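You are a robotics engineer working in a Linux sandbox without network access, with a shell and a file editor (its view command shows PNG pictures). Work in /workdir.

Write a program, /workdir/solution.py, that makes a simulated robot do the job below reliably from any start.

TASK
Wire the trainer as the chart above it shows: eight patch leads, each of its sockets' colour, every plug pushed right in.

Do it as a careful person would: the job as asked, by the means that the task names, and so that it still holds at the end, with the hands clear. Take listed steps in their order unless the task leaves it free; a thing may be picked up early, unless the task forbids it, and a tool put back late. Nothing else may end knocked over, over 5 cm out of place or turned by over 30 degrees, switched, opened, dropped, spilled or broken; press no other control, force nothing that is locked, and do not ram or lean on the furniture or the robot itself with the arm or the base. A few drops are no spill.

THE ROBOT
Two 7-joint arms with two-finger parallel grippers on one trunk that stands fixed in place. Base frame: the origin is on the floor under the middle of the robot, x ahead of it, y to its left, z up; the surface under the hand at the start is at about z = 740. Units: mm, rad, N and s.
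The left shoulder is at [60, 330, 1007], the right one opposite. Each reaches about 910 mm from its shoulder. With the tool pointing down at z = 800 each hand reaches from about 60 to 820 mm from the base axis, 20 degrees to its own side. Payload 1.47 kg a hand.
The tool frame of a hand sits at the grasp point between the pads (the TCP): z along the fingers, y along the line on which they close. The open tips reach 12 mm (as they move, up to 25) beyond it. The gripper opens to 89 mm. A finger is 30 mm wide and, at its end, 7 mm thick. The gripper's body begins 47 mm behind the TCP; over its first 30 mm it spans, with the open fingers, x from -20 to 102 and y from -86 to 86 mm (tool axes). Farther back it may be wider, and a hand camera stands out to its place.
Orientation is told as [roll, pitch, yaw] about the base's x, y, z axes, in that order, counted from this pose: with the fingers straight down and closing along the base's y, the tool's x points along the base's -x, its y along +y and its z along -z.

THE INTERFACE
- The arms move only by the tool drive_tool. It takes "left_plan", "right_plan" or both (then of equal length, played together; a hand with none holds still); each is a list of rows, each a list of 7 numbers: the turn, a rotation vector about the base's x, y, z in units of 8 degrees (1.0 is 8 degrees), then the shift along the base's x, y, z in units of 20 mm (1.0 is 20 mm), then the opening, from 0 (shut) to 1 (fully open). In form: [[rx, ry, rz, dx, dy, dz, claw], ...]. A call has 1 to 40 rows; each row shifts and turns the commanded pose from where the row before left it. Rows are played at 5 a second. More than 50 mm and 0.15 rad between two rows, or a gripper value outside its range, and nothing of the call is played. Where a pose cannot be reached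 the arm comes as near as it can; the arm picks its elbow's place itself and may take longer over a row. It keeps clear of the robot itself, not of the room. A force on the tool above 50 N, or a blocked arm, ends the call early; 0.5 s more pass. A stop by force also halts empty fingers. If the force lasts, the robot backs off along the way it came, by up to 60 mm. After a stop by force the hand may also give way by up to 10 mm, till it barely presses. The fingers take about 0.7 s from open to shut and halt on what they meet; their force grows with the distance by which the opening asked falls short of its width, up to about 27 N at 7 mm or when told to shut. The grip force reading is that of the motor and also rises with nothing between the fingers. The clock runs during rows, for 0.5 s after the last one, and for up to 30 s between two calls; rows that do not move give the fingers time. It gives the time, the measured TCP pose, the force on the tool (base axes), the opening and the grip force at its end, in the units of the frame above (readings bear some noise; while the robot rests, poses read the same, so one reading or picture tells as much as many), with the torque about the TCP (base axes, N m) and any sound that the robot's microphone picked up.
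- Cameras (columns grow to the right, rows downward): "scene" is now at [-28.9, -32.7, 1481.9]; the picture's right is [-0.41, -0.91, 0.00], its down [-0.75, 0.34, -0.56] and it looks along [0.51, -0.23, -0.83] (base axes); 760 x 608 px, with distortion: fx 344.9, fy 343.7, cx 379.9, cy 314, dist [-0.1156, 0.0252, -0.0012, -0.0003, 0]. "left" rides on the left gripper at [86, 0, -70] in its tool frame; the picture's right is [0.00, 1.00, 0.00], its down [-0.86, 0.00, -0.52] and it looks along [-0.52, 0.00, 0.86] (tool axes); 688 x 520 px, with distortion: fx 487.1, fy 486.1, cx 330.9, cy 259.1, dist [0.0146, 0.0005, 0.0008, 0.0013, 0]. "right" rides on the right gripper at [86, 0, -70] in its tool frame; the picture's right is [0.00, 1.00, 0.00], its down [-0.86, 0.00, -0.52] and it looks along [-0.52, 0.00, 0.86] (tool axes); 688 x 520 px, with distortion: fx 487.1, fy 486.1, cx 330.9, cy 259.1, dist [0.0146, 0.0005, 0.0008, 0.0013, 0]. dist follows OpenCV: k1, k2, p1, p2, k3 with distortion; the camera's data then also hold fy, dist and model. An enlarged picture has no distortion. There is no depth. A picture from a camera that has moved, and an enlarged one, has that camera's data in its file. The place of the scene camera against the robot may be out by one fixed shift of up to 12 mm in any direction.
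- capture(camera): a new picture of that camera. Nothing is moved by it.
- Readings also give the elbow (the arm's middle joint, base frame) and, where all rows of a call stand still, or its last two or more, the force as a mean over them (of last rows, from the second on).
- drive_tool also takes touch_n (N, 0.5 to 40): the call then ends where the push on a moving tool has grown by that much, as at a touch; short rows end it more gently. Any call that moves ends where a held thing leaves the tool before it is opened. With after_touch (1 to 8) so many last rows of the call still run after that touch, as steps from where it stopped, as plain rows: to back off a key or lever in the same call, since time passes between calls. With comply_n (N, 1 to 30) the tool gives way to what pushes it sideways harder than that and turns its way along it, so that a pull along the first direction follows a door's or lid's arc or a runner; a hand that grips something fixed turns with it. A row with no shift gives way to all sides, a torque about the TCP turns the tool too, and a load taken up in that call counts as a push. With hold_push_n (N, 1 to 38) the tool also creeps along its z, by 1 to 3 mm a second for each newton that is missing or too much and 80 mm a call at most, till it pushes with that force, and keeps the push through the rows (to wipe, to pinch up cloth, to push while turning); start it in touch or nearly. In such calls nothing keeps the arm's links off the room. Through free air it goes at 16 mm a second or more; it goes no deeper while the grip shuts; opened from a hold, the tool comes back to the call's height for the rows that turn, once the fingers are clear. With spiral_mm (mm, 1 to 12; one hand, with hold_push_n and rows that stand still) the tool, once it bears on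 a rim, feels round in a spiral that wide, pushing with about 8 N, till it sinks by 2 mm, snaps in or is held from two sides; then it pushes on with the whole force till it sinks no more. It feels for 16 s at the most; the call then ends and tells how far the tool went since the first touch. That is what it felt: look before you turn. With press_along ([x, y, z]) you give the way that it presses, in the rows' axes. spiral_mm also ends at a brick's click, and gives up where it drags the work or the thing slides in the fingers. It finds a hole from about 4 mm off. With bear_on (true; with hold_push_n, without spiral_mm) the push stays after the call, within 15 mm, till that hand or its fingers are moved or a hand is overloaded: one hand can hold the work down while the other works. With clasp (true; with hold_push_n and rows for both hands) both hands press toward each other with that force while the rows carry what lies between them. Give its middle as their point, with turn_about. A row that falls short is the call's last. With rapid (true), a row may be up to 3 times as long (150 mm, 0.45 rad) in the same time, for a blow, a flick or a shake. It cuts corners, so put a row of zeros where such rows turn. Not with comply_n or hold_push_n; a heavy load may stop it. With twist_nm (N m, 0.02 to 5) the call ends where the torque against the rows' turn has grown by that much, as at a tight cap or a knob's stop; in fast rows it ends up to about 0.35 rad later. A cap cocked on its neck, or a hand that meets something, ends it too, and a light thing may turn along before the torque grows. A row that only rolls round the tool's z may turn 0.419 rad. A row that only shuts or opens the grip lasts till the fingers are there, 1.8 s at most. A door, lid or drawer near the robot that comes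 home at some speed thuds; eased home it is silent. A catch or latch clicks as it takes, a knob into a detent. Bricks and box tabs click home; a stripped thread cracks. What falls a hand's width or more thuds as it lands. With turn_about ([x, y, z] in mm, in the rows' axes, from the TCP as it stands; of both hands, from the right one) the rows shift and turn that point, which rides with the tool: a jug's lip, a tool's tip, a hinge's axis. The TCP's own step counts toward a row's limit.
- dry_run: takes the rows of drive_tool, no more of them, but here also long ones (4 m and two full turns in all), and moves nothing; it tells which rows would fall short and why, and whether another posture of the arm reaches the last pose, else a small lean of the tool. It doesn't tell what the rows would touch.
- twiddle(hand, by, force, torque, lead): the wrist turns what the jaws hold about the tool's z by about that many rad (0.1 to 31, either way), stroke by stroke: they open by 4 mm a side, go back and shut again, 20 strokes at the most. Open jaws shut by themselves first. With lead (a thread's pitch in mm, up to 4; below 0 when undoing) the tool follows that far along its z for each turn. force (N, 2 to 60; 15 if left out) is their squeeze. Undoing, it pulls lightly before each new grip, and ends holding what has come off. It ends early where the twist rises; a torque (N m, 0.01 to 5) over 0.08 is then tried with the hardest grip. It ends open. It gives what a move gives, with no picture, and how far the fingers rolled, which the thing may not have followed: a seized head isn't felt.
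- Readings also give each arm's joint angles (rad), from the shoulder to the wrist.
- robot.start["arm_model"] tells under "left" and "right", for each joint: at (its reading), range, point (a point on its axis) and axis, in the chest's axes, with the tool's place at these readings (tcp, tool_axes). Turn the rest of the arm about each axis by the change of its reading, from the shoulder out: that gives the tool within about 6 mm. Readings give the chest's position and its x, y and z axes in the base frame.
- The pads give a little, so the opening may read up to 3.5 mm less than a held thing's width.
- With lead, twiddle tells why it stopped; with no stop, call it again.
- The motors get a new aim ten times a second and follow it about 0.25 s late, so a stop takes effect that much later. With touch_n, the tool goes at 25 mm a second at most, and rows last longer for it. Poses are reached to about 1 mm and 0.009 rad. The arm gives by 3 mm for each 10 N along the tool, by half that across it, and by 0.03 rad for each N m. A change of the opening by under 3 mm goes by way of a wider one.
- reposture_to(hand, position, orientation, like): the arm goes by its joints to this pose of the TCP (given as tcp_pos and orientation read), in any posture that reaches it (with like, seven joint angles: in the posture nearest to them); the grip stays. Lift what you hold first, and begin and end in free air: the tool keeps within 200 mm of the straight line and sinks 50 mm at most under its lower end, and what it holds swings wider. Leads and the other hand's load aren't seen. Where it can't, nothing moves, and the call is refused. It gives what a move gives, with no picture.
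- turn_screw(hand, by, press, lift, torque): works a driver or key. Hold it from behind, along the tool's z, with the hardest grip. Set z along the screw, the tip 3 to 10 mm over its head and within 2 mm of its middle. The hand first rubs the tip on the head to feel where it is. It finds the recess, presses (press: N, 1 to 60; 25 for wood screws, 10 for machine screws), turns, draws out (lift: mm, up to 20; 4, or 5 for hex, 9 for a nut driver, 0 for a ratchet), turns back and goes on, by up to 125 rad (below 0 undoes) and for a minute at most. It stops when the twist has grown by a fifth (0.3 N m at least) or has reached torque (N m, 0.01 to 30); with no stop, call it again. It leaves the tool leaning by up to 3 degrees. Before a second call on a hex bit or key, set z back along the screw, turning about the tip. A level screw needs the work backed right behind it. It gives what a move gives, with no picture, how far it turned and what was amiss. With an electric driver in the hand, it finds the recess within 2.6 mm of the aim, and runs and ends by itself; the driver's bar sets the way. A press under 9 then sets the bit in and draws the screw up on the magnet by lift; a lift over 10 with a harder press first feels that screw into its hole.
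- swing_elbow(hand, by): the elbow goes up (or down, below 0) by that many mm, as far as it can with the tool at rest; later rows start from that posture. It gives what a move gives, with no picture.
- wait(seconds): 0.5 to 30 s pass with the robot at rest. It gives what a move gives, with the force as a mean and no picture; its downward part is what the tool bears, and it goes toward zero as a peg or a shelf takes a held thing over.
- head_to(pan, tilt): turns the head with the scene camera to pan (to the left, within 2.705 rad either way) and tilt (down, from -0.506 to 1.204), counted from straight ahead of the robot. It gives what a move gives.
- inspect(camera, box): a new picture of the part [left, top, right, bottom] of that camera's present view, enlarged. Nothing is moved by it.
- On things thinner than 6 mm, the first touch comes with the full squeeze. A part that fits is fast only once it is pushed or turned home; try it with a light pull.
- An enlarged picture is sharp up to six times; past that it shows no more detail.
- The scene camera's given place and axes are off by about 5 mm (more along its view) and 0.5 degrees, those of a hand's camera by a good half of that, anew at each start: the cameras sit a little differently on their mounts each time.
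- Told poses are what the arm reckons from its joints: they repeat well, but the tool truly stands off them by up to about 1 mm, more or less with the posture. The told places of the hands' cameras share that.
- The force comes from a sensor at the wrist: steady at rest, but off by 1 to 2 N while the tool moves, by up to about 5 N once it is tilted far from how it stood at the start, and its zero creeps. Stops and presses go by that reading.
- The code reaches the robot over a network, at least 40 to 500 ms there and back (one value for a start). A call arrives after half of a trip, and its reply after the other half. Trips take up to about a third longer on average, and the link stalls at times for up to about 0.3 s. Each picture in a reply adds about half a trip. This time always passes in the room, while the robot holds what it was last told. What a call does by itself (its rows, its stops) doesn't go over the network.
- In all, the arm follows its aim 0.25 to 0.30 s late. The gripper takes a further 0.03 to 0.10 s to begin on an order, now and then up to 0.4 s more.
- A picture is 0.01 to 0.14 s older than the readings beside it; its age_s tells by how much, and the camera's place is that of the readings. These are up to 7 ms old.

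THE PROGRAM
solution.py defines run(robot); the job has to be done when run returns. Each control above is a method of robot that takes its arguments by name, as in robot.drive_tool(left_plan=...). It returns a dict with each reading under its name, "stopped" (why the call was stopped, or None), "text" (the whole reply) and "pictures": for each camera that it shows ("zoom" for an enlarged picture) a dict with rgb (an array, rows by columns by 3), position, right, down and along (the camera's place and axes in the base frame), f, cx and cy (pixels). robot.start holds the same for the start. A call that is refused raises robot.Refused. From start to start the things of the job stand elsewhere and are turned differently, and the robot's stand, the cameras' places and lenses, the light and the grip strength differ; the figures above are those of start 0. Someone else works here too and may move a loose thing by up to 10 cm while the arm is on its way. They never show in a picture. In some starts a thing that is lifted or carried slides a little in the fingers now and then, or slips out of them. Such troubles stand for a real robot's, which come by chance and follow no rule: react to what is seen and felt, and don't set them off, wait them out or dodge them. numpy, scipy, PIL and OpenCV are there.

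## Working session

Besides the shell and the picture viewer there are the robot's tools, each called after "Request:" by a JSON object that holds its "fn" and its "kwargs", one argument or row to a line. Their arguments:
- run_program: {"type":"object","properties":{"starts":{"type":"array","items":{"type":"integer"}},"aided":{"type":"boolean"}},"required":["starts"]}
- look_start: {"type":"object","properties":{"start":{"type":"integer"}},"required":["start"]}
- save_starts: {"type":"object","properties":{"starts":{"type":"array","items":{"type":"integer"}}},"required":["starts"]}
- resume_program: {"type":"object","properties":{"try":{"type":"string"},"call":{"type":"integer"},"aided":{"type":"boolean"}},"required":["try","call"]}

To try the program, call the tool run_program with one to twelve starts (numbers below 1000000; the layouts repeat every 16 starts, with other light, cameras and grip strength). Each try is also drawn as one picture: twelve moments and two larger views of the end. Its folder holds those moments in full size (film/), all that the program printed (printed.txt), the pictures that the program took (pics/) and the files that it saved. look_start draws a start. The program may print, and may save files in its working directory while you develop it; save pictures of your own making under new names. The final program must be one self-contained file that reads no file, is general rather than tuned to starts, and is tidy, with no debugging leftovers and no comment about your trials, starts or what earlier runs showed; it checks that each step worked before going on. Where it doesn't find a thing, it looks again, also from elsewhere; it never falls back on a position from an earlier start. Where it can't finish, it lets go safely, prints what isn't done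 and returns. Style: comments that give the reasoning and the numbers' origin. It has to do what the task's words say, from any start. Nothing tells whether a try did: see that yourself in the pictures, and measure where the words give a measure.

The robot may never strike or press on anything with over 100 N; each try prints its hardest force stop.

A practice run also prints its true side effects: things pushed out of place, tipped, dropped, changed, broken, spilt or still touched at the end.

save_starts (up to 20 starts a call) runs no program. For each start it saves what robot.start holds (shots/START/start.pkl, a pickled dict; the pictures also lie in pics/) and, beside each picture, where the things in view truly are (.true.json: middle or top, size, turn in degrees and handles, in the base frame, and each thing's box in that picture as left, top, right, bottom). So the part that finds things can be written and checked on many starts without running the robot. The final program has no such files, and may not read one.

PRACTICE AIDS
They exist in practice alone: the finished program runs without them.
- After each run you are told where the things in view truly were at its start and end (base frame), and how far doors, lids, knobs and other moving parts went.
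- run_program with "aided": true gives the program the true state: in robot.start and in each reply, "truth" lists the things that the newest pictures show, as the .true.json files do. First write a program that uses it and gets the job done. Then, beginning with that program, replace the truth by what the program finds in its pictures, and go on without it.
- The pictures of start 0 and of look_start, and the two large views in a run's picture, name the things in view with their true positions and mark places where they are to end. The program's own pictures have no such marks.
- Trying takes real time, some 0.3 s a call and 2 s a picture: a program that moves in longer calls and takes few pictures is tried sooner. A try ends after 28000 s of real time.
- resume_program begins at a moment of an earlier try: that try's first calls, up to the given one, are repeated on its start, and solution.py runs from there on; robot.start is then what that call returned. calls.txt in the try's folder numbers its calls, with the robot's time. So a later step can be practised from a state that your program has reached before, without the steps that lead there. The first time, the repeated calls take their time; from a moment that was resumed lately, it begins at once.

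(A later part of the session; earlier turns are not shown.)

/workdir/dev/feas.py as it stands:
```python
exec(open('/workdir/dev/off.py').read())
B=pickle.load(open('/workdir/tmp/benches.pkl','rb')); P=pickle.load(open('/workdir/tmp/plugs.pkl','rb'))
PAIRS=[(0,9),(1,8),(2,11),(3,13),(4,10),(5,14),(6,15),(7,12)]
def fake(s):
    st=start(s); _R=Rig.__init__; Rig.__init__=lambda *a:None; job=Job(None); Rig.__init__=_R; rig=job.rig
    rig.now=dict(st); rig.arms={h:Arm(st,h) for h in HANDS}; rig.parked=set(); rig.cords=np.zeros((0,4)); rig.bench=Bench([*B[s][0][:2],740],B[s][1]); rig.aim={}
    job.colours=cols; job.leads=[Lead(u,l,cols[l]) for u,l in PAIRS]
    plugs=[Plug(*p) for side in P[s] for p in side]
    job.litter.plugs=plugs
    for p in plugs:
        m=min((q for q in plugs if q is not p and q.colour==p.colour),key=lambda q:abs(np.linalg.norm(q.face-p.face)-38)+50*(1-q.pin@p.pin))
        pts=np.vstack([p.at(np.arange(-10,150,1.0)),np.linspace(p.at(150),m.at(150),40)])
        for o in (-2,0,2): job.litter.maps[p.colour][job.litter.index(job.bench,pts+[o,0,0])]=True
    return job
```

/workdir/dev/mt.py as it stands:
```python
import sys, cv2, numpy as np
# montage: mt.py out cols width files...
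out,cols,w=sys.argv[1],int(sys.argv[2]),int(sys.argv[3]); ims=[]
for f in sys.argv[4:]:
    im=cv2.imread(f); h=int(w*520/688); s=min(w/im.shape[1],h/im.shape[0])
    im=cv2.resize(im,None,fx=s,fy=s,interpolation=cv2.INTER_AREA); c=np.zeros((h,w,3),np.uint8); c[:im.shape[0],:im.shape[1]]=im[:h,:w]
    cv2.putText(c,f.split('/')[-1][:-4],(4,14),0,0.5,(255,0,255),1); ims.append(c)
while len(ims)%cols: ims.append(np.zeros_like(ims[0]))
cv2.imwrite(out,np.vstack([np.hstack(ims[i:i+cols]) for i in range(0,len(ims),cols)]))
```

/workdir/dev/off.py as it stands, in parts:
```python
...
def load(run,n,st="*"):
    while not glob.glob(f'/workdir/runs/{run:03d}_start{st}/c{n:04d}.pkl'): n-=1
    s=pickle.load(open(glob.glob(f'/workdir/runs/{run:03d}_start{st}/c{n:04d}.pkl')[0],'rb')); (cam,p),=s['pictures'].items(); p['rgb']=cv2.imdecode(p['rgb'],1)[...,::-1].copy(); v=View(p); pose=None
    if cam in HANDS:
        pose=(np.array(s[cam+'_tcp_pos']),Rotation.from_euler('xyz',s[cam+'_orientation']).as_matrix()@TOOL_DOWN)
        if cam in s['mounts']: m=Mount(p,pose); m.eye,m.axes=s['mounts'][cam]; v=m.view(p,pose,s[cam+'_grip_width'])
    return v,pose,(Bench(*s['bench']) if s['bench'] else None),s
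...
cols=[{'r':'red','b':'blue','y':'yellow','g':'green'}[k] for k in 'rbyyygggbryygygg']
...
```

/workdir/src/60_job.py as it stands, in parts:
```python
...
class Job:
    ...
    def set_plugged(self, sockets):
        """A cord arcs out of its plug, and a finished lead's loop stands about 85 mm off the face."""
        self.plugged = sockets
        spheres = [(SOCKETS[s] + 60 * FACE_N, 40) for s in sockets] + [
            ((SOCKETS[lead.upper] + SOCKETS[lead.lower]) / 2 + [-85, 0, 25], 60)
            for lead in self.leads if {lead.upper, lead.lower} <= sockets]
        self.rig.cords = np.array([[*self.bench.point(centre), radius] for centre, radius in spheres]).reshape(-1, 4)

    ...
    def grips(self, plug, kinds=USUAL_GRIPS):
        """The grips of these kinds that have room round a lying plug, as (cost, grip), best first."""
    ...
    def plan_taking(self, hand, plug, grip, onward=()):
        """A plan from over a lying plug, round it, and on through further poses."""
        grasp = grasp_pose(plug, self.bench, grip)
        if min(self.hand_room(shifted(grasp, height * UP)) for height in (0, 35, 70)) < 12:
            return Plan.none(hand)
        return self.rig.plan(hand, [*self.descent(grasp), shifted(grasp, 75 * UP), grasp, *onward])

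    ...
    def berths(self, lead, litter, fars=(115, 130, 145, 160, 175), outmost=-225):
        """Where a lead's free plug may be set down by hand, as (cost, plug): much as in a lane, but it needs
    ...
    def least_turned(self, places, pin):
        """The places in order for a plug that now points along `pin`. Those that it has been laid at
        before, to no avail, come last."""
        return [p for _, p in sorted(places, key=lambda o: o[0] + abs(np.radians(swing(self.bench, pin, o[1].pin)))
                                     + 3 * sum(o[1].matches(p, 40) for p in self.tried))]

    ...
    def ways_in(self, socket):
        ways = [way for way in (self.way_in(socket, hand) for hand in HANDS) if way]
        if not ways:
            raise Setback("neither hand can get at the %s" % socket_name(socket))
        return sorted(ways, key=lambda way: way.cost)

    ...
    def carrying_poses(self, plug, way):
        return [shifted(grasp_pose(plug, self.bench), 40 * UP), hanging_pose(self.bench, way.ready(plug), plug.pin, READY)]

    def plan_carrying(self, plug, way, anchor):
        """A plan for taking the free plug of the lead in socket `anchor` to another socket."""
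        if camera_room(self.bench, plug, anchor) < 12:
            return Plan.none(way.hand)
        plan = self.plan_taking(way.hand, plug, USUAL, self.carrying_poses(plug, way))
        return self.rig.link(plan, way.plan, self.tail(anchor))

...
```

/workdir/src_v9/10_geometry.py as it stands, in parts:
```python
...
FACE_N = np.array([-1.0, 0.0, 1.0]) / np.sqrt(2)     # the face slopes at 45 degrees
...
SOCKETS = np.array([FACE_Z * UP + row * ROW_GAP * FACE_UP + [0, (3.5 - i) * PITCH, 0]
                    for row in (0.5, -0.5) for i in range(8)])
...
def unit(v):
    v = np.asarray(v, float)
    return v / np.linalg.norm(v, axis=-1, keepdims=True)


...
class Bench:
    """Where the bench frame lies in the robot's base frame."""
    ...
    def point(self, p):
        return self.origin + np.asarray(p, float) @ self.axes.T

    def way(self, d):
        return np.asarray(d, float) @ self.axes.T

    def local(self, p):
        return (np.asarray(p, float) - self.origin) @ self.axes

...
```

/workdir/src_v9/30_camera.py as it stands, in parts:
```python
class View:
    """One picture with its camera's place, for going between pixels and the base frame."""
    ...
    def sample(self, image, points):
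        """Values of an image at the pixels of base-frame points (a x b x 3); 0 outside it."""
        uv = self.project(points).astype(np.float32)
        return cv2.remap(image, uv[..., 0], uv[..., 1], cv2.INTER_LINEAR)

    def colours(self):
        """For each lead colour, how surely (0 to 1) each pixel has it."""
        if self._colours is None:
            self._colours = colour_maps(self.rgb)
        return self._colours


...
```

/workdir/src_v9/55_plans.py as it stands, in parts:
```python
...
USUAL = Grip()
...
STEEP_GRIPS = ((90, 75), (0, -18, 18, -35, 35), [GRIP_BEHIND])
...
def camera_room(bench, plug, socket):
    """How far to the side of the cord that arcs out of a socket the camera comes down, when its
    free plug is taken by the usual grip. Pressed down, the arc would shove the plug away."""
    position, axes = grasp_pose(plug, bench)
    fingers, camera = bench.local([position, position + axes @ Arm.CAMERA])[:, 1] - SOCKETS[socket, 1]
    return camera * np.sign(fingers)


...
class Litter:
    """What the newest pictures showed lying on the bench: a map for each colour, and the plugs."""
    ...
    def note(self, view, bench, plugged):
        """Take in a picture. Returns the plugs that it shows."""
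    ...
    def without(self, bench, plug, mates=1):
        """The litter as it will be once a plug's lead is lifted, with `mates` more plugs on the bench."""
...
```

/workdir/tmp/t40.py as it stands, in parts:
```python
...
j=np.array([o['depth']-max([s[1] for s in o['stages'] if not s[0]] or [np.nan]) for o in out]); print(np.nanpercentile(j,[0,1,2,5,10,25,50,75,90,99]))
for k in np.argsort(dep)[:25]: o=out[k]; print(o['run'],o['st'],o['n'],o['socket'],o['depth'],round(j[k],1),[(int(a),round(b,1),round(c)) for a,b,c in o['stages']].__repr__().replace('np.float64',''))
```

View /workdir/tmp/a.png

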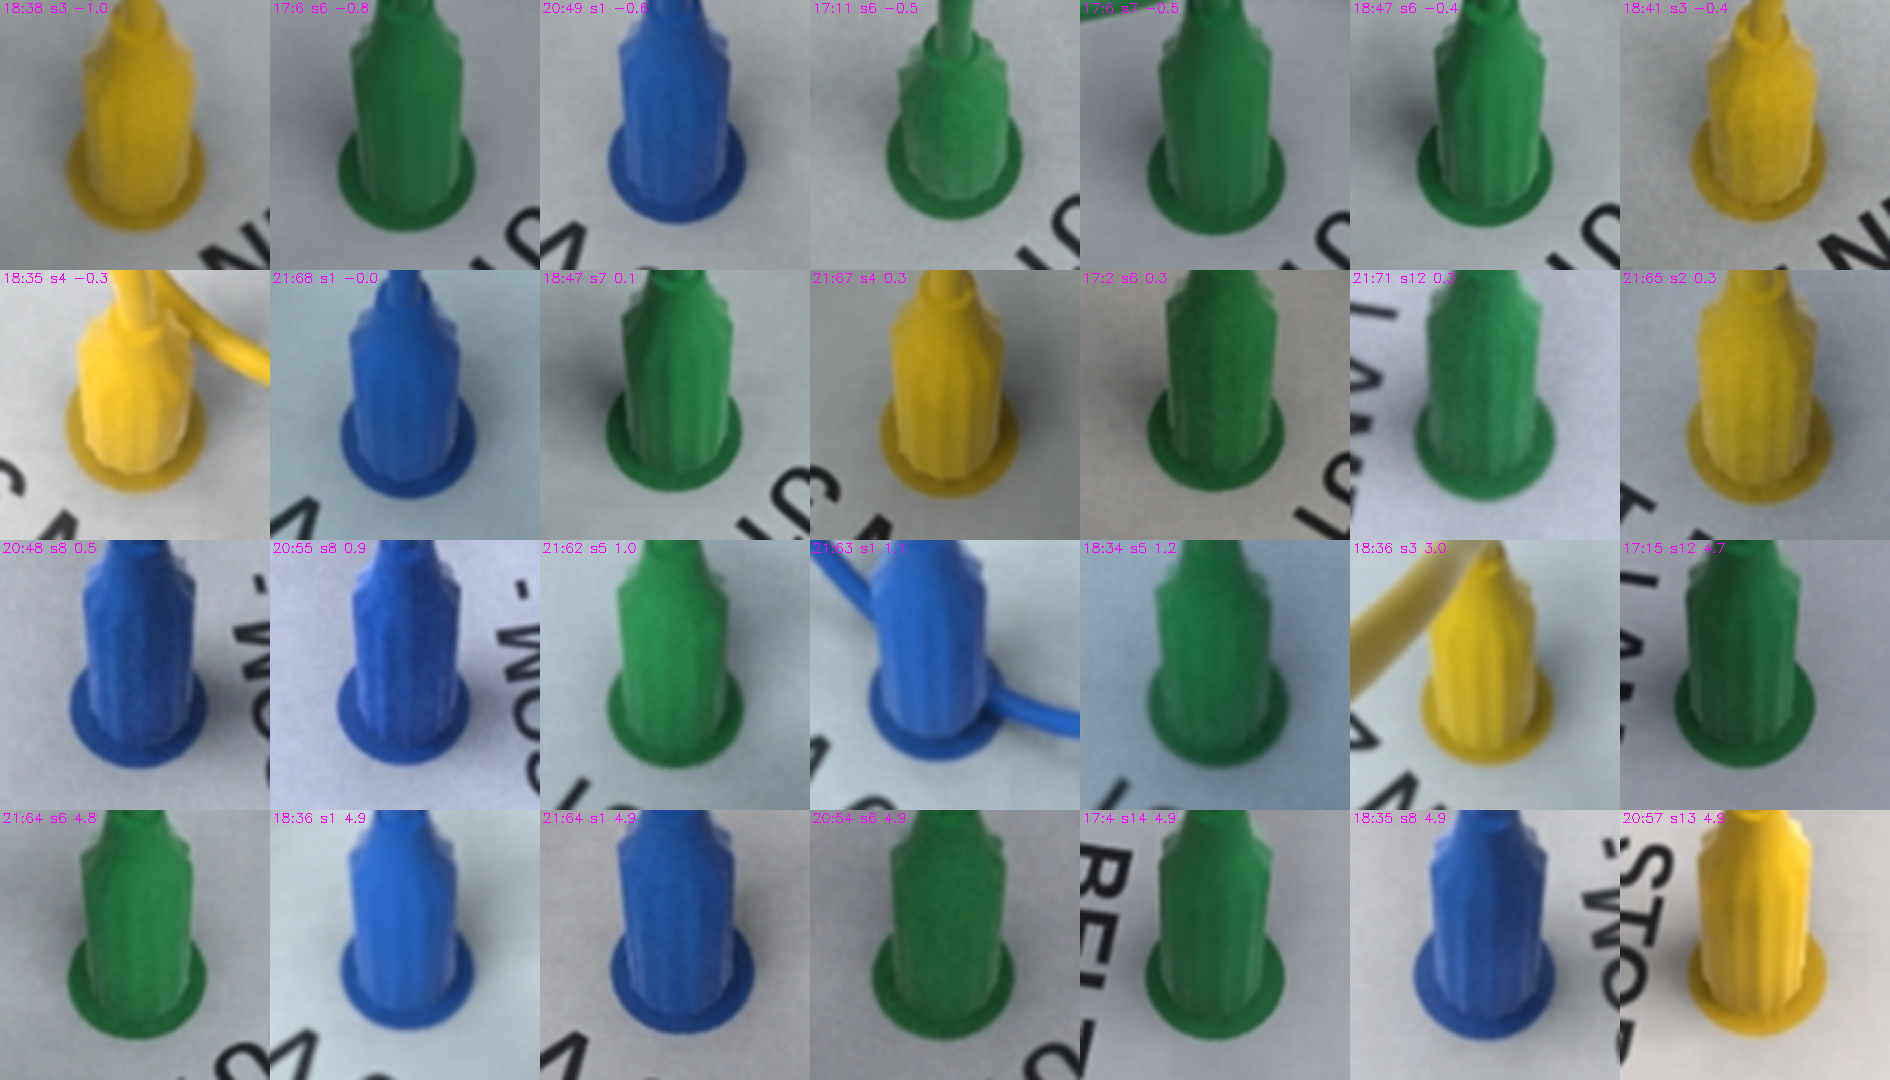

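```bash
cd /workdir; cat > tmp/t42.py <<'EOF'
exec(open('/workdir/dev/off.py').read())
out=pickle.load(open('/workdir/tmp/seen.pkl','rb'))
res=[]
for o in out:
    v,pose,b,s=load(o['run'],o['n'],o['st']); b=Bench(*o['bench']); so=o['socket']; hole=b.point(SOCKETS[so]); n=b.way(FACE_N)
    to=v.eye-hole; near=unit(to-n*(to@n)); side=np.cross(n,near)
    # rectified patch on the face: rows along near, columns along side
    t=np.arange(-30,30.01,0.2); P=hole+t[:,None,None]*near+t[None,:,None]*side
    o['patch']=v.sample(v.rgb,P); o['col']=(255*v.sample(np.max(list(v.colours().values()),axis=0),P)).astype(np.uint8); o['own']=(255*v.sample(v.colours()[cols[so]],P)).astype(np.uint8)
    o['tan']=(to@near)/(to@n); o['h']=to@n
pickle.dump(out,open('/workdir/tmp/seen2.pkl','wb'))
EOF
time python tmp/t42.py
cat > tmp/t43.py <<'EOF'
import pickle,numpy as np,cv2
from scipy import ndimage
out=pickle.load(open('/workdir/tmp/seen2.pkl','rb'))
a=np.radians(np.arange(-115,116,3.0)); r=np.arange(10.5,15.1,0.5)
def cordish(o):
    c=ndimage.map_coordinates(o['col']/255.,[150+5*np.cos(a)[:,None]*r,150+5*np.sin(a)[:,None]*r],order=1)
    return (c[:,:4].mean(1)>0.5).sum()
k=np.array([cordish(o) for o in out]); print(np.percentile([o['tan'] for o in out],[0,50,100]),(k>0).sum(),(k>2).sum())
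ims=[]
for i in np.flatnonzero(k>1)[:60]:
    o=out[i]; im=cv2.resize(o['patch'][...,::-1],(190,190)); cv2.putText(im,f"{o['run']}:{o['st']} s{o['socket']} {k[i]}",(2,12),0,0.45,(255,0,255),1); ims.append(im)
while len(ims)%10: ims.append(ims[0]*0)
cv2.imwrite('/workdir/tmp/a.png',np.vstack([np.hstack(ims[i:i+10]) for i in range(0,len(ims),10)]))
EOF
python tmp/t43.py
```

```text
[0.28436363 0.48889521 0.79960124] 19 19
real	1m6.926s
user	0m59.024s
sys	0m6.792s
```

View /workdir/tmp/a.png

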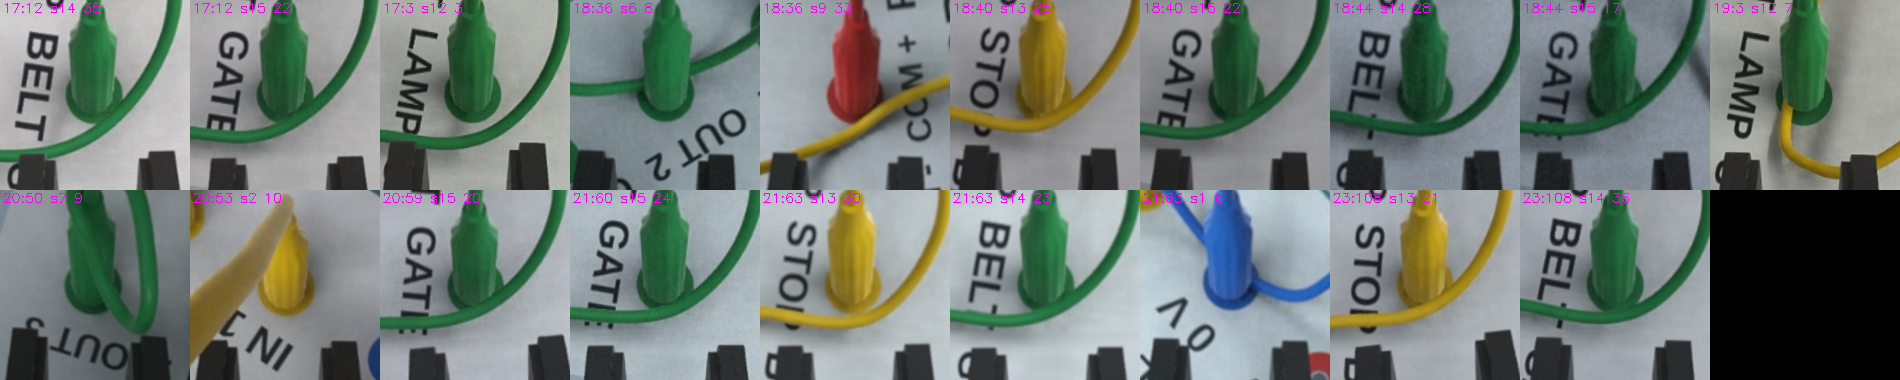

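```bash
cd /workdir; cat > tmp/t44.py <<'EOF'
exec(open('/workdir/tmp/t43.py').read().split('ims=[]')[0])
ims=[]
for i in np.flatnonzero(k>1):
    o=out[i]; print(o['run'],o['st'],o['n'],o['socket'],round(o['tan'],2),[(int(a),float(round(b,1)),round(c)) for a,b,c in o['stages']])
    im=cv2.resize(o['patch'][50:240,55:245,::-1],(270,270),interpolation=cv2.INTER_CUBIC); im=np.clip(im*(230/np.percentile(im,97)),0,255).astype(np.uint8); cv2.putText(im,f"{o['run']}:{o['st']} s{o['socket']} {k[i]}",(2,12),0,0.45,(255,0,255),1); ims.append(im)
while len(ims)%7: ims.append(ims[0]*0)
cv2.imwrite('/workdir/tmp/a.png',np.vstack([np.hstack(ims[i:i+7]) for i in range(0,len(ims),7)]))
pre=np.array([max([s[2] for s in o['stages'] if not s[0]]) for o in out]); at=np.array([[s[2] for s in o['stages'] if s[0]][0] for o in out])
print(np.percentile(pre,[50,90,95,99]),np.percentile(at,[50,90,95,99]))
EOF
python tmp/t44.py
```

```text
[0.28436363 0.48889521 0.79960124] 19 19
17 12 121 14 0.48 [(0, 9.0, 7), (0, 9.6, 7), (0, 11.1, 11), (1, 14.9, 11), (1, 15.0, 17)]
17 12 223 15 0.49 [(0, 11.7, 5), (0, 13.3, 10), (1, 17.7, 8), (1, 17.9, 18)]
17 3 46 12 0.5 [(0, 9.8, 7), (0, 11.5, 11), (1, 15.6, 10), (1, 15.8, 17)]
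18 36 257 6 0.48 [(0, 10.1, 7), (0, 11.4, 11), (0, 12.8, 15), (1, 15.2, 18)]
18 36 1024 9 0.47 [(0, 10.5, 8), (0, 13.1, 12), (1, 15.5, 17)]
18 40 83 13 0.51 [(0, 9.9, 5), (0, 11.7, 9), (1, 15.5, 8), (1, 16.2, 15)]
18 40 180 15 0.49 [(0, 10.6, 5), (0, 12.7, 9), (1, 16.9, 8), (1, 17.4, 16)]
18 44 121 14 0.5 [(0, 10.4, 7), (0, 12.2, 12), (1, 16.3, 11), (1, 16.4, 18)]
18 44 233 15 0.48 [(0, 9.9, 7), (0, 11.9, 12), (1, 15.4, 11), (1, 15.5, 20)]
19 3 170 12 0.51 [(0, 10.1, 5), (0, 11.4, 9), (0, 12.2, 13), (0, 13.8, 17), (0, 14.0, 15), (0, 14.0, 15), (0, 14.8, 19), (0, 17.4, 22), (0, 19.0, 25), (0, 16.1, 7), (0, 16.3, 14), (0, 16.5, 19), (0, 16.5, 18), (0, 16.8, 15), (0, 16.9, 15), (0, 16.9, 13), (0, 17.0, 19), (0, 18.0, 24), (0, 16.2, 8), (0, 16.3, 12), (0, 16.4, 17), (0, 16.4, 16), (0, 16.5, 15), (0, 16.3, 15), (0, 16.6, 13), (0, 16.7, 19), (0, 17.8, 24), (1, 19.4, 28)]
20 50 1056 7 0.53 [(0, 10.2, 4), (0, 11.6, 11), (0, 14.3, 13), (1, 17.2, 17)]
20 53 666 2 0.44 [(0, 11.0, 8), (1, 15.2, 8), (1, 16.5, 15)]
20 59 297 15 0.46 [(0, 7.7, 1), (0, 9.2, 7), (0, 10.5, 11), (1, 14.6, 12), (1, 14.6, 17)]
21 60 314 15 0.49 [(0, 9.3, 8), (0, 12.2, 8), (1, 14.6, 11), (1, 15.1, 19)]
21 63 124 13 0.5 [(0, 10.8, 3), (0, 12.3, 7), (0, 15.8, 8), (1, 17.3, 12), (1, 17.4, 18)]
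21 63 265 14 0.51 [(0, 11.0, 5), (0, 12.8, 10), (1, 17.2, 9), (1, 17.3, 17)]
21 63 797 1 0.49 [(0, 13.2, 2), (0, 15.4, 6), (0, 17.5, 9), (0, 18.8, 16), (1, 20.8, 22), (1, 15.8, 10), (1, 16.8, 17)]
23 108 145 13 0.47 [(0, 7.9, 1), (0, 9.3, 6), (0, 12.6, 8), (1, 14.7, 13), (1, 14.7, 19)]
23 108 476 14 0.47 [(0, 10.2, 6), (0, 12.0, 11), (1, 16.2, 10), (1, 16.3, 20)]
[ 9.33  11.7   12.72  15.523] [10.18   13.79   14.7075 17.25  ]
```

View /workdir/tmp/a.png

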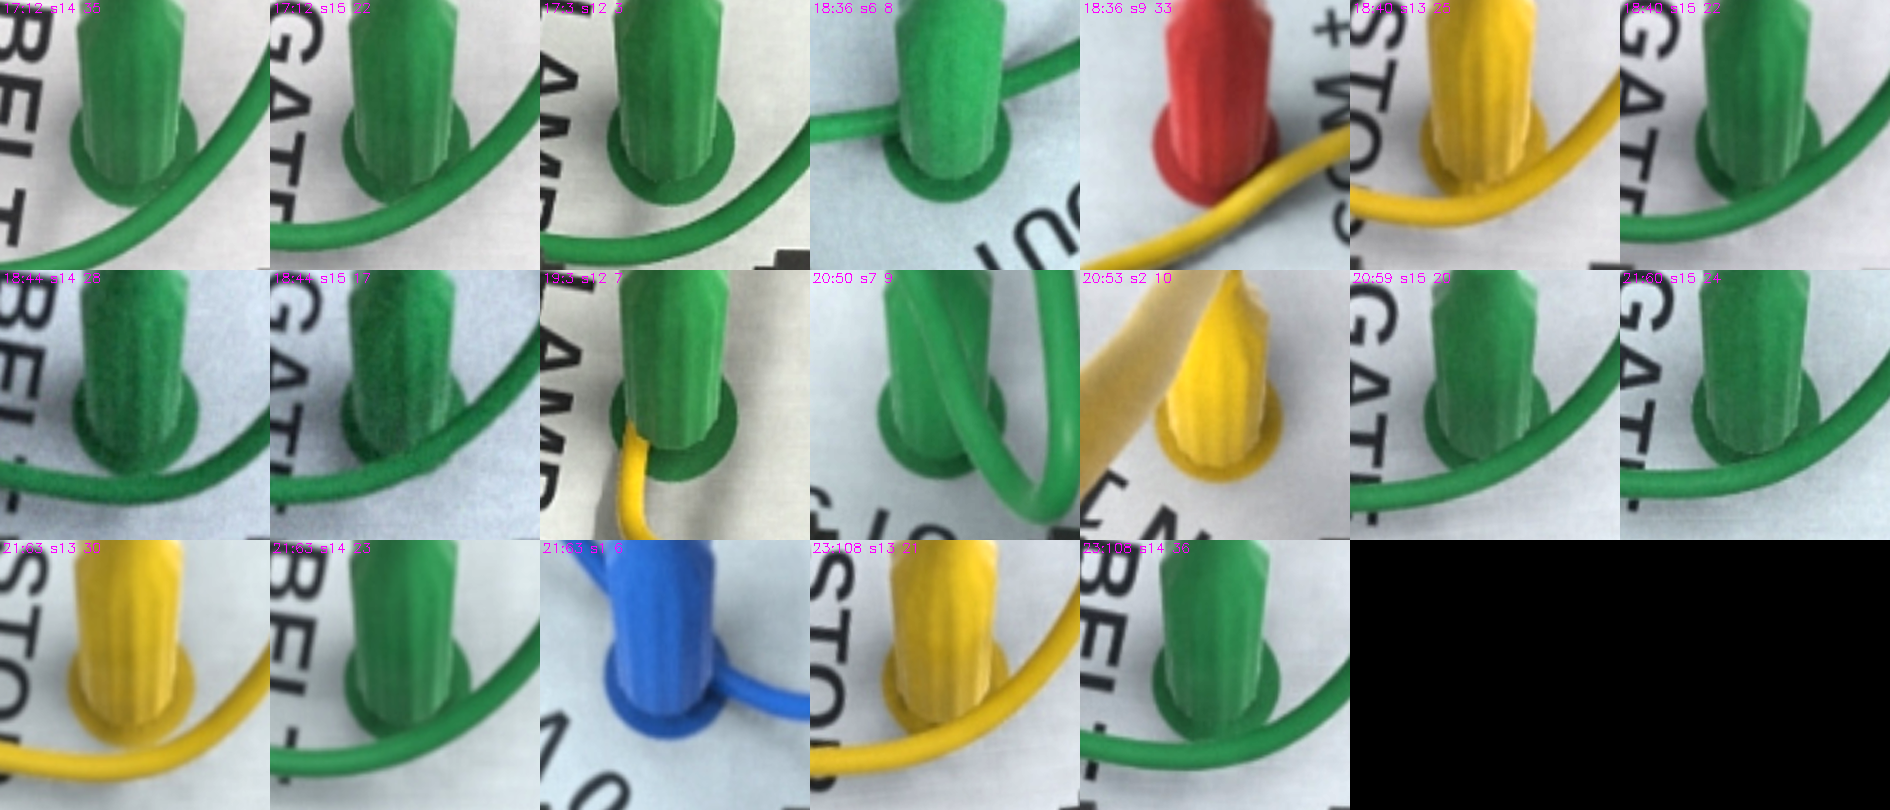

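```bash
cd /workdir; cat runs/024_start82/printed.txt | cut -c1-90 | head -14; awk '$2>746 && $2<1410' runs/024_start82/calls.txt | awk '{printf "%s:%s:%s ", $1,int($2),substr($4,1,3)}'; echo; ls runs/024_start82/pics/*.png | sed 's/.*\///; s/.png//' | tr '\n' ' '; ls runs/024_start82/film; cat runs/024_start82/pics/400_*.json 2>/dev/null | head -5
```

```text
  91 s  The lower row's socket 4 has its plug.
 197 s  The lower row's socket 5 has its plug.
 286 s  The lower row's socket 6 has its plug.
 352 s  The upper row's socket 4 has its plug.
 436 s  The lower row's socket 7 has its plug.
 531 s  The upper row's socket 6 has its plug.
 581 s  Setback: a lead had to be moved first.
 663 s  The lower row's socket 8 has its plug.
 746 s  The upper row's socket 7 has its plug.
 794 s  Setback: the free green plug couldn't be taken as it lay.
 845 s  Setback: the free green plug couldn't be taken as it lay.
 899 s  Setback: the free green plug couldn't be taken as it lay.
 947 s  Setback: the fingers didn't close on the green lead alone.
 994 s  Setback: the fingers didn't close on the green lead alone.
330:747:dri 331:749:dri 332:751:rep 333:754:rep 334:756:dri 335:756:cap 336:758:dri 337:767:rep 338:769:rep 339:770:rep 340:772:rep 341:772:cap 342:774:dri 343:778:dri 344:780:dri 345:781:dri 346:782:dri 347:788:dri 348:790:dri 349:791:dri 350:793:dri 351:799:dri 352:802:rep 353:804:rep 354:806:dri 355:806:cap 356:808:dri 357:818:rep 358:820:rep 359:824:dri 360:825:cap 361:826:dri 362:830:dri 363:832:dri 364:832:cap 365:833:dri 366:835:dri 367:839:dri 368:842:dri 369:843:dri 370:845:dri 371:851:dri 372:854:rep 373:856:rep 374:857:dri 375:858:cap 376:860:dri 377:871:rep 378:874:rep 379:878:dri 380:878:cap 381:880:dri 382:884:dri 383:886:dri 384:886:cap 385:888:dri 386:889:dri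 387:894:dri 388:896:dri 389:897:dri 390:899:dri 391:905:dri 392:909:rep 393:910:rep 394:912:dri 395:912:cap 396:914:dri 397:927:rep 398:929:dri 399:929:cap 400:931:dri 401:935:rep 402:937:rep 403:938:dri 404:942:dri 405:944:dri 406:945:dri 407:946:dri 408:952:dri 409:954:rep 410:956:rep 411:957:dri 412:957:cap 413:959:dri 414:972:rep 415:974:dri 416:974:cap 417:976:dri 418:980:rep 419:984:dri 420:985:dri 421:988:dri 422:990:dri 423:992:dri 424:993:dri 425:999:dri 426:1001:rep 427:1002:rep 428:1004:dri 429:1004:cap 430:1006:dri 431:1017:rep 432:1018:dri 433:1021:rep 434:1023:rep 435:1025:rep 436:1032:dri 437:1037:dri 438:1041:rep 439:1043:rep 440:1045:rep 441:1048:rep 442:1050:dri 443:1050:cap 444:1052:dri 445:1062:rep 446:1063:dri 447:1066:rep 448:1069:rep 449:1070:rep 450:1077:dri 451:1083:dri 452:1085:rep 453:1088:rep 454:1090:rep 455:1094:rep 456:1095:dri 457:1096:cap 458:1097:dri 459:1107:rep 460:1108:dri 461:1111:rep 462:1113:rep 463:1116:rep 464:1123:dri 465:1128:dri 466:1131:rep 467:1133:rep 468:1135:rep 469:1138:rep 470:1140:dri 471:1140:cap 472:1142:dri 473:1152:rep 474:1153:dri 475:1156:rep 476:1158:rep 477:1160:rep 478:1167:dri 479:1173:dri 480:1175:rep 481:1178:rep 482:1181:rep 483:1184:rep 484:1185:dri 485:1186:cap 486:1187:dri 487:1198:rep 488:1199:dri 489:1202:rep 490:1204:rep 491:1206:rep 492:1213:dri 493:1219:dri 494:1221:rep 495:1223:rep 496:1226:rep 497:1229:rep 498:1231:dri 499:1231:cap 500:1233:dri 501:1243:rep 502:1244:dri 503:1247:rep 504:1249:rep 505:1251:rep 506:1258:dri 507:1264:dri 508:1266:rep 509:1268:rep 510:1271:rep 511:1274:rep 512:1275:dri 513:1276:cap 514:1277:dri 515:1288:rep 516:1289:dri 517:1292:rep 518:1294:rep 519:1296:rep 520:1303:dri 521:1309:dri 522:1311:rep 523:1314:rep 524:1317:rep 525:1320:rep 526:1321:dri 527:1322:cap 528:1324:dri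 529:1329:rep 530:1331:dri 531:1334:rep 532:1337:rep 533:1339:rep 534:1343:dri 535:1344:cap 536:1346:dri 537:1349:dri 538:1351:dri 539:1353:dri 540:1354:dri 541:1371:dri 542:1374:dri 543:1375:dri 544:1377:dri 545:1377:cap 546:1378:dri 547:1380:dri 548:1380:cap 549:1390:dri 550:1393:rep 551:1394:dri 552:1395:cap 553:1397:dri 554:1400:dri 555:1401:dri 556:1402:dri 557:1404:dri 558:1405:dri 559:1406:dri 560:1407:dri 561:1409:dri 
000_left 000_right 000_scene 001_left 002_right 007_left 012_scene 013_zoom 017_left 022_left 026_left 031_left 042_left 059_left 066_right 076_left 081_left 091_left 093_left 095_left 113_right 118_right 121_right 126_right 138_right 140_right 157_right 163_left 168_left 171_left 180_left 195_right 200_right 204_right 215_right 217_right 237_right 242_left 247_left 254_left 257_left 260_left 270_left 275_left 289_right 293_right 298_right 309_right 312_right 316_right 327_right 329_right 345_right 350_left 354_left 362_left 365_left 369_left 374_left 388_right 394_right 409_right 415_right 419_right 430_right 436_right 440_right 451_right 456_right 469_right 473_right 487_right 502_right 517_right 531_right 546_right 561_right 575_right 590_right 598_left 609_left 612_left 616_left 631_left 634_left 638_left 646_left 648_left 661_left 666_left 670_left 673_left 677_left 689_left 692_left 696_left 699_left 704_left 716_left 720_left 733_left 738_left 742_left 752_left 755_left 759_left 767_left 769_left 783_left 787_left 790_left 794_left 797_left 805_left 807_left 809_left 825_left 828_left 832_left 842_left 845_left 849_left 852_left 855_left 858_left 862_left 876_left 880_left 884_left 887_left 891_left 903_left 00_0s.png
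01_51s.png
02_96s.png
03_187s.png
04_300s.png
05_472s.png
06_664s.png
07_927s.png
08_1153s.png
09_1419s.png
10_1658s.png
11_2013s.png
```

```bash
cd /workdir; P=runs/024_start82/pics; python dev/mt.py tmp/a.png 4 480 $P/316_right.png $P/350_left.png $P/388_right.png $P/415_right.png $P/436_right.png $P/440_right.png $P/456_right.png $P/473_right.png $P/502_right.png $P/590_right.png $P/598_left.png runs/024_start82/film/08_1153s.png
```

```text
(no output)
```

View /workdir/tmp/a.png

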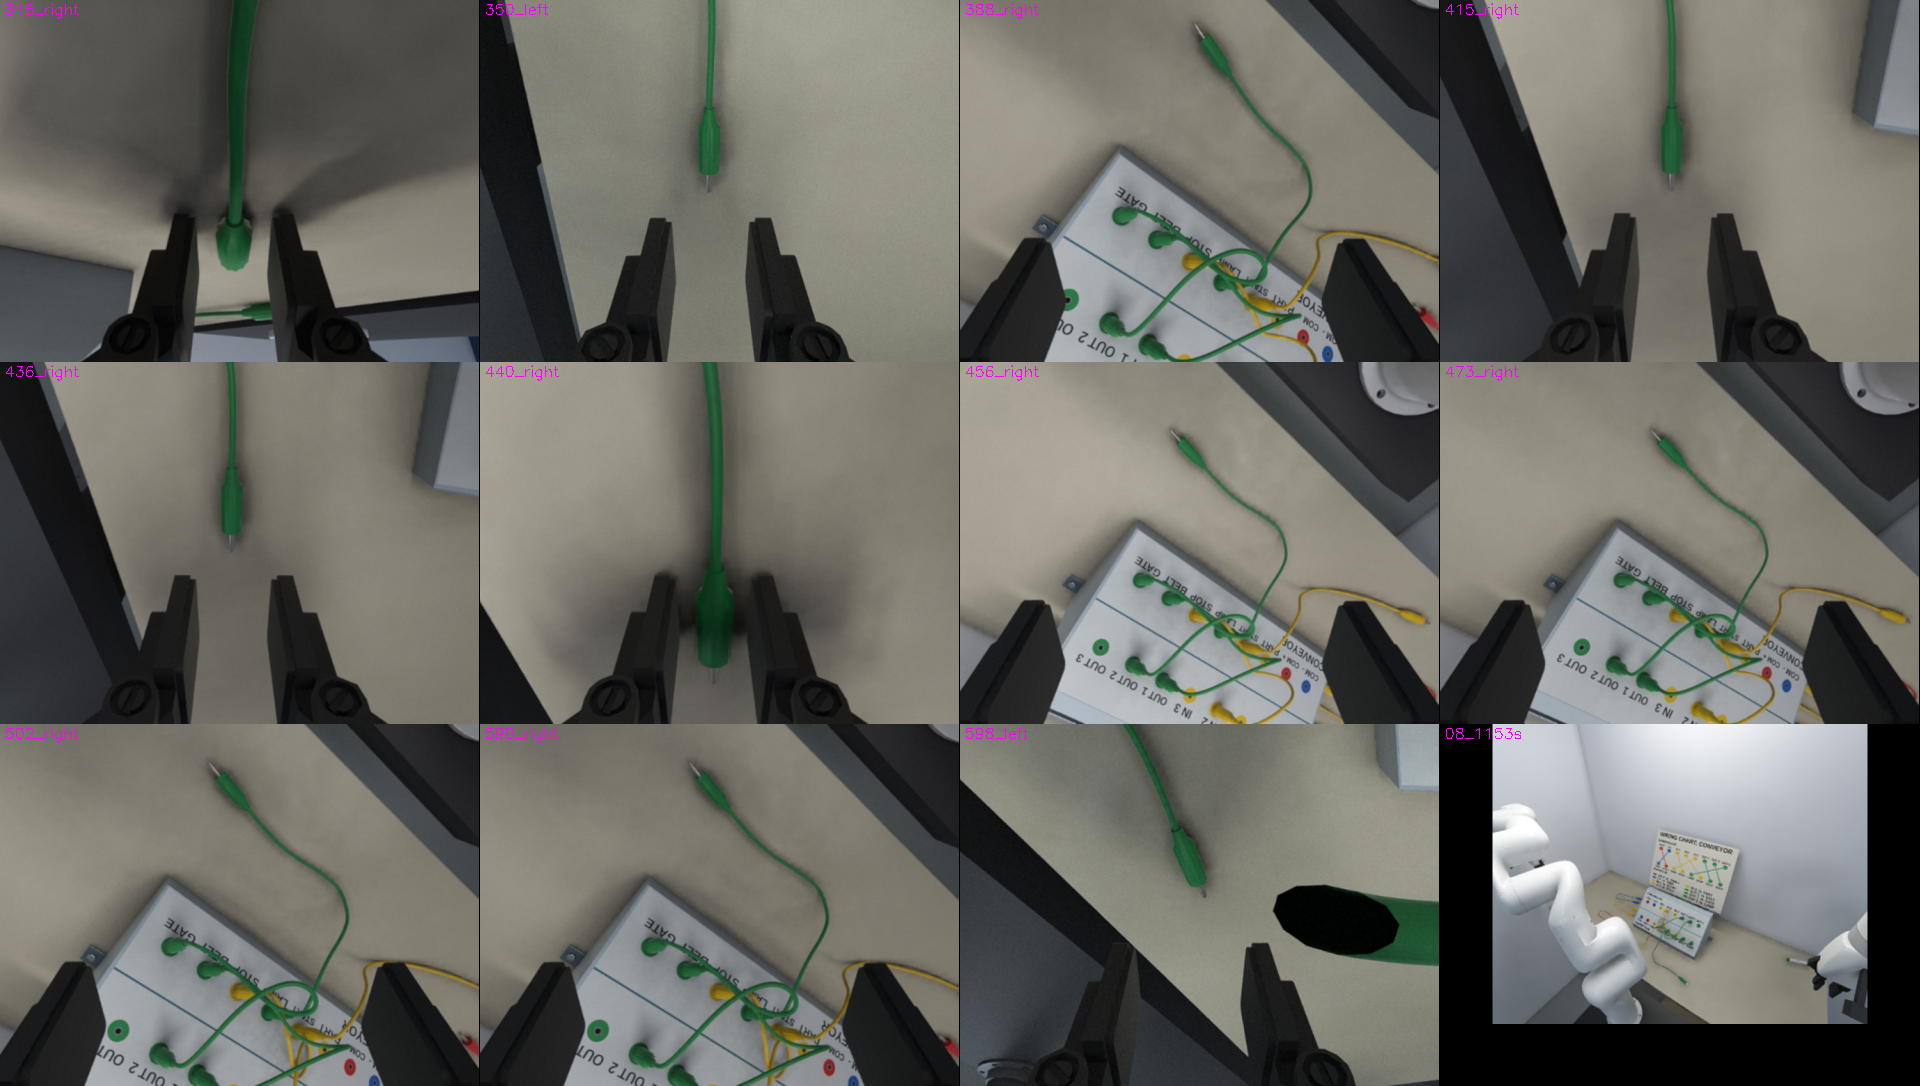

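```bash
cd /workdir; cat > tmp/t45.py <<'EOF'
exec(open('/workdir/dev/feas.py').read())
import json,time
from PIL import Image
DEV["file"]="/dev/null"
def pic(run,st,name):
    p=json.load(open(f'/workdir/runs/{run:03d}_start{st}/pics/{name}.json')); p['rgb']=np.array(Image.open(f'/workdir/runs/{run:03d}_start{st}/pics/{name}.png').convert('RGB')); return View(p)
if __name__=="__main__":
  job=fake(2); b=job.bench; job.set_plugged({11,12,13,14,15,3,5,6}); lead=job.leads[7]; job.begun=[job.leads[2],lead]
  job.rig.rng=np.random.default_rng(2)
  for name in ('345_right','369_left','388_right','409_right','430_right','456_right'):
    v=pic(24,82,name); job.litter=Litter(); f=[p for p in job.litter.note(v,b,job.plugged) if p.colour=='green']
    if not f: print(name,'none'); continue
    p=f[0]; lead.free=p; print(name,b.local(p.face).round(),p.pin.round(2),round(p.outline,2),'camroom',round(camera_room(b,p,12)))
    ways=job.ways_in(7); print('  ways',[(w.hand,w.azimuth,round(w.cost,1)) for w in ways],'grips',[(round(c,1)) for c,g in job.grips(p)])
    for w in ways:
        print('  ',w.hand,'take',round(job.plan_taking(w.hand,p,USUAL).cost,1),'carry',round(job.plan_taking(w.hand,p,USUAL,job.carrying_poses(p,w)).cost,1),'link',round(job.plan_carrying(p,w,12).cost,1),
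          'steep',[(g.slant,g.twist,round(job.plan_taking(w.hand,p,g).cost,1)) for c,g in job.grips(p,STEEP_GRIPS)][:6])
  rest=job.litter.without(b,p,0)
  for q in job.least_turned(job.berths(lead,rest),p.pin)[:24]:
    print(b.local(q.face).round(),q.pin.round(2),[round(job.plan_carrying(q,w,12).cost,1) for w in ways])
EOF
python tmp/t45.py 2>&1 | sed 's/np.float64//g'
```

```text
345_right [-199. -181.    6.] [-0.23 -0.97  0.  ] 0.88 camroom 22
  ways [('right', -33, (0.1)), ('left', 33, (0.4))] grips [(0.7)]
   right take inf carry inf link inf steep [(90, 0, (0.0)), (75, 0, (inf)), (90, 18, (0.0)), (90, -18, (0.0)), (75, 18, (1.2)), (90, -35, (0.0))]
   left take 0.7 carry 1.6 link inf steep [(90, 0, (2.2)), (75, 0, (1.4)), (90, 18, (2.3)), (90, -18, (2.7)), (75, 18, (2.6)), (90, -35, (2.5))]
369_left [ -69. -139.    6.] [1.   0.07 0.  ] 0.66 camroom 128
  ways [('right', -33, (0.1)), ('left', 33, (0.4))] grips [(3.6)]
   right take 0.0 carry 0.0 link 0.1 steep [(75, 0, (0.0)), (90, 0, (inf)), (90, 35, (inf)), (75, 35, (inf)), (75, 18, (0.0))]
   left take 5.5 carry 5.4 link inf steep [(75, 0, (2.1)), (90, 0, (inf)), (90, 35, (inf)), (75, 35, (inf)), (75, 18, (1.3))]
388_right [-200. -183.    6.] [-0.23 -0.97  0.  ] 0.84 camroom 23
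  ways [('right', -33, (0.1)), ('left', 33, (0.4))] grips [(0.0)]
   right take inf carry inf link inf steep [(90, 0, (0.0)), (75, 0, (inf)), (90, -18, (0.0)), (90, 18, (0.0)), (75, -18, (inf)), (75, 18, (1.0))]
   left take 0.8 carry 2.0 link inf steep [(90, 0, (4.5)), (75, 0, (1.1)), (90, -18, (2.2)), (90, 18, (2.1)), (75, -18, (1.7)), (75, 18, (2.6))]
409_right [-176. -203.    6.] [-0.13 -0.99  0.  ] 0.88 camroom 41
  ways [('right', -33, (0.1)), ('left', 33, (0.4))] grips [(0.0)]
   right take inf carry inf link inf steep [(90, 0, (0.0)), (75, 0, (2.4)), (90, -18, (0.0)), (90, 18, (0.0)), (75, -18, (2.9)), (75, 18, (1.0))]
   left take 0.3 carry 0.7 link inf steep [(90, 0, (0.6)), (75, 0, (0.8)), (90, -18, (1.0)), (90, 18, (0.7)), (75, -18, (0.2)), (75, 18, (1.8))]
430_right [-176. -204.    6.] [-0.12 -0.99  0.  ] 0.86 camroom 42
  ways [('right', -33, (0.1)), ('left', 33, (0.4))] grips [(0.0)]
   right take inf carry inf link inf steep [(90, 0, (0.0)), (75, 0, (2.2)), (90, -18, (0.0)), (90, 18, (0.0)), (75, -18, (2.8)), (75, 18, (1.0))]
   left take 0.9 carry 0.7 link inf steep [(90, 0, (0.8)), (75, 0, (0.5)), (90, -18, (1.2)), (90, 18, (0.7)), (75, -18, (0.5)), (75, 18, (1.8))]
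456_right [-177. -203.    6.] [-0.14 -0.99  0.  ] 0.91 camroom 41
  ways [('right', -33, (0.1)), ('left', 33, (0.4))] grips [(0.0)]
   right take inf carry inf link inf steep [(90, 0, (0.0)), (75, 0, (2.4)), (90, -18, (0.0)), (90, 18, (0.0)), (75, -18, (2.9)), (75, 18, (1.1))]
   left take 0.4 carry 0.6 link inf steep [(90, 0, (0.6)), (75, 0, (0.9)), (90, -18, (1.5)), (90, 18, (1.3)), (75, -18, (0.7)), (75, 18, (2.4))]
[-195. -208.    6.] [-0. -1.  0.] [(inf), (inf)]
[-195. -193.    6.] [-0. -1.  0.] [(inf), (inf)]
[-165. -208.    6.] [-0. -1.  0.] [(inf), (inf)]
[-206. -207.    6.] [-0.26 -0.97  0.  ] [(inf), (inf)]
[-206. -192.    6.] [-0.26 -0.97  0.  ] [(inf), (inf)]
[-176. -207.    6.] [-0.26 -0.97  0.  ] [(inf), (5.8)]
[-165. -193.    6.] [-0. -1.  0.] [(inf), (inf)]
[-176. -192.    6.] [-0.26 -0.97  0.  ] [(inf), (5.3)]
[-216. -187.    6.] [-0.5  -0.87  0.  ] [(inf), (6.0)]
[-201. -202.    6.] [-0.5  -0.87  0.  ] [(inf), (3.9)]
[-206.  135.    6.] [-0.26  0.97  0.  ] [(inf), (inf)]
[-186. -202.    6.] [-0.5  -0.87  0.  ] [(inf), (3.3)]
[-210.  136.    6.] [0. 1. 0.] [(inf), (inf)]
[-186. -187.    6.] [-0.5  -0.87  0.  ] [(inf), (3.3)]
[-150.  196.    6.] [0. 1. 0.] [(inf), (4.2)]
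[-216.  145.    6.] [-0.5   0.87  0.  ] [(inf), (3.6)]
[-161.  195.    6.] [-0.26  0.97  0.  ] [(inf), (2.3)]
[-206.  165.    6.] [-0.26  0.97  0.  ] [(inf), (inf)]
[-216.  160.    6.] [-0.5   0.87  0.  ] [(inf), (3.3)]
[-195.  166.    6.] [0. 1. 0.] [(inf), (inf)]
[-171.  190.    6.] [-0.5   0.87  0.  ] [(inf), (0.9)]
[-161.  150.    6.] [-0.26  0.97  0.  ] [(inf), (2.6)]
[-150.  151.    6.] [0. 1. 0.] [(inf), (inf)]
[-186.  130.    6.] [-0.5   0.87  0.  ] [(inf), (1.8)]
```

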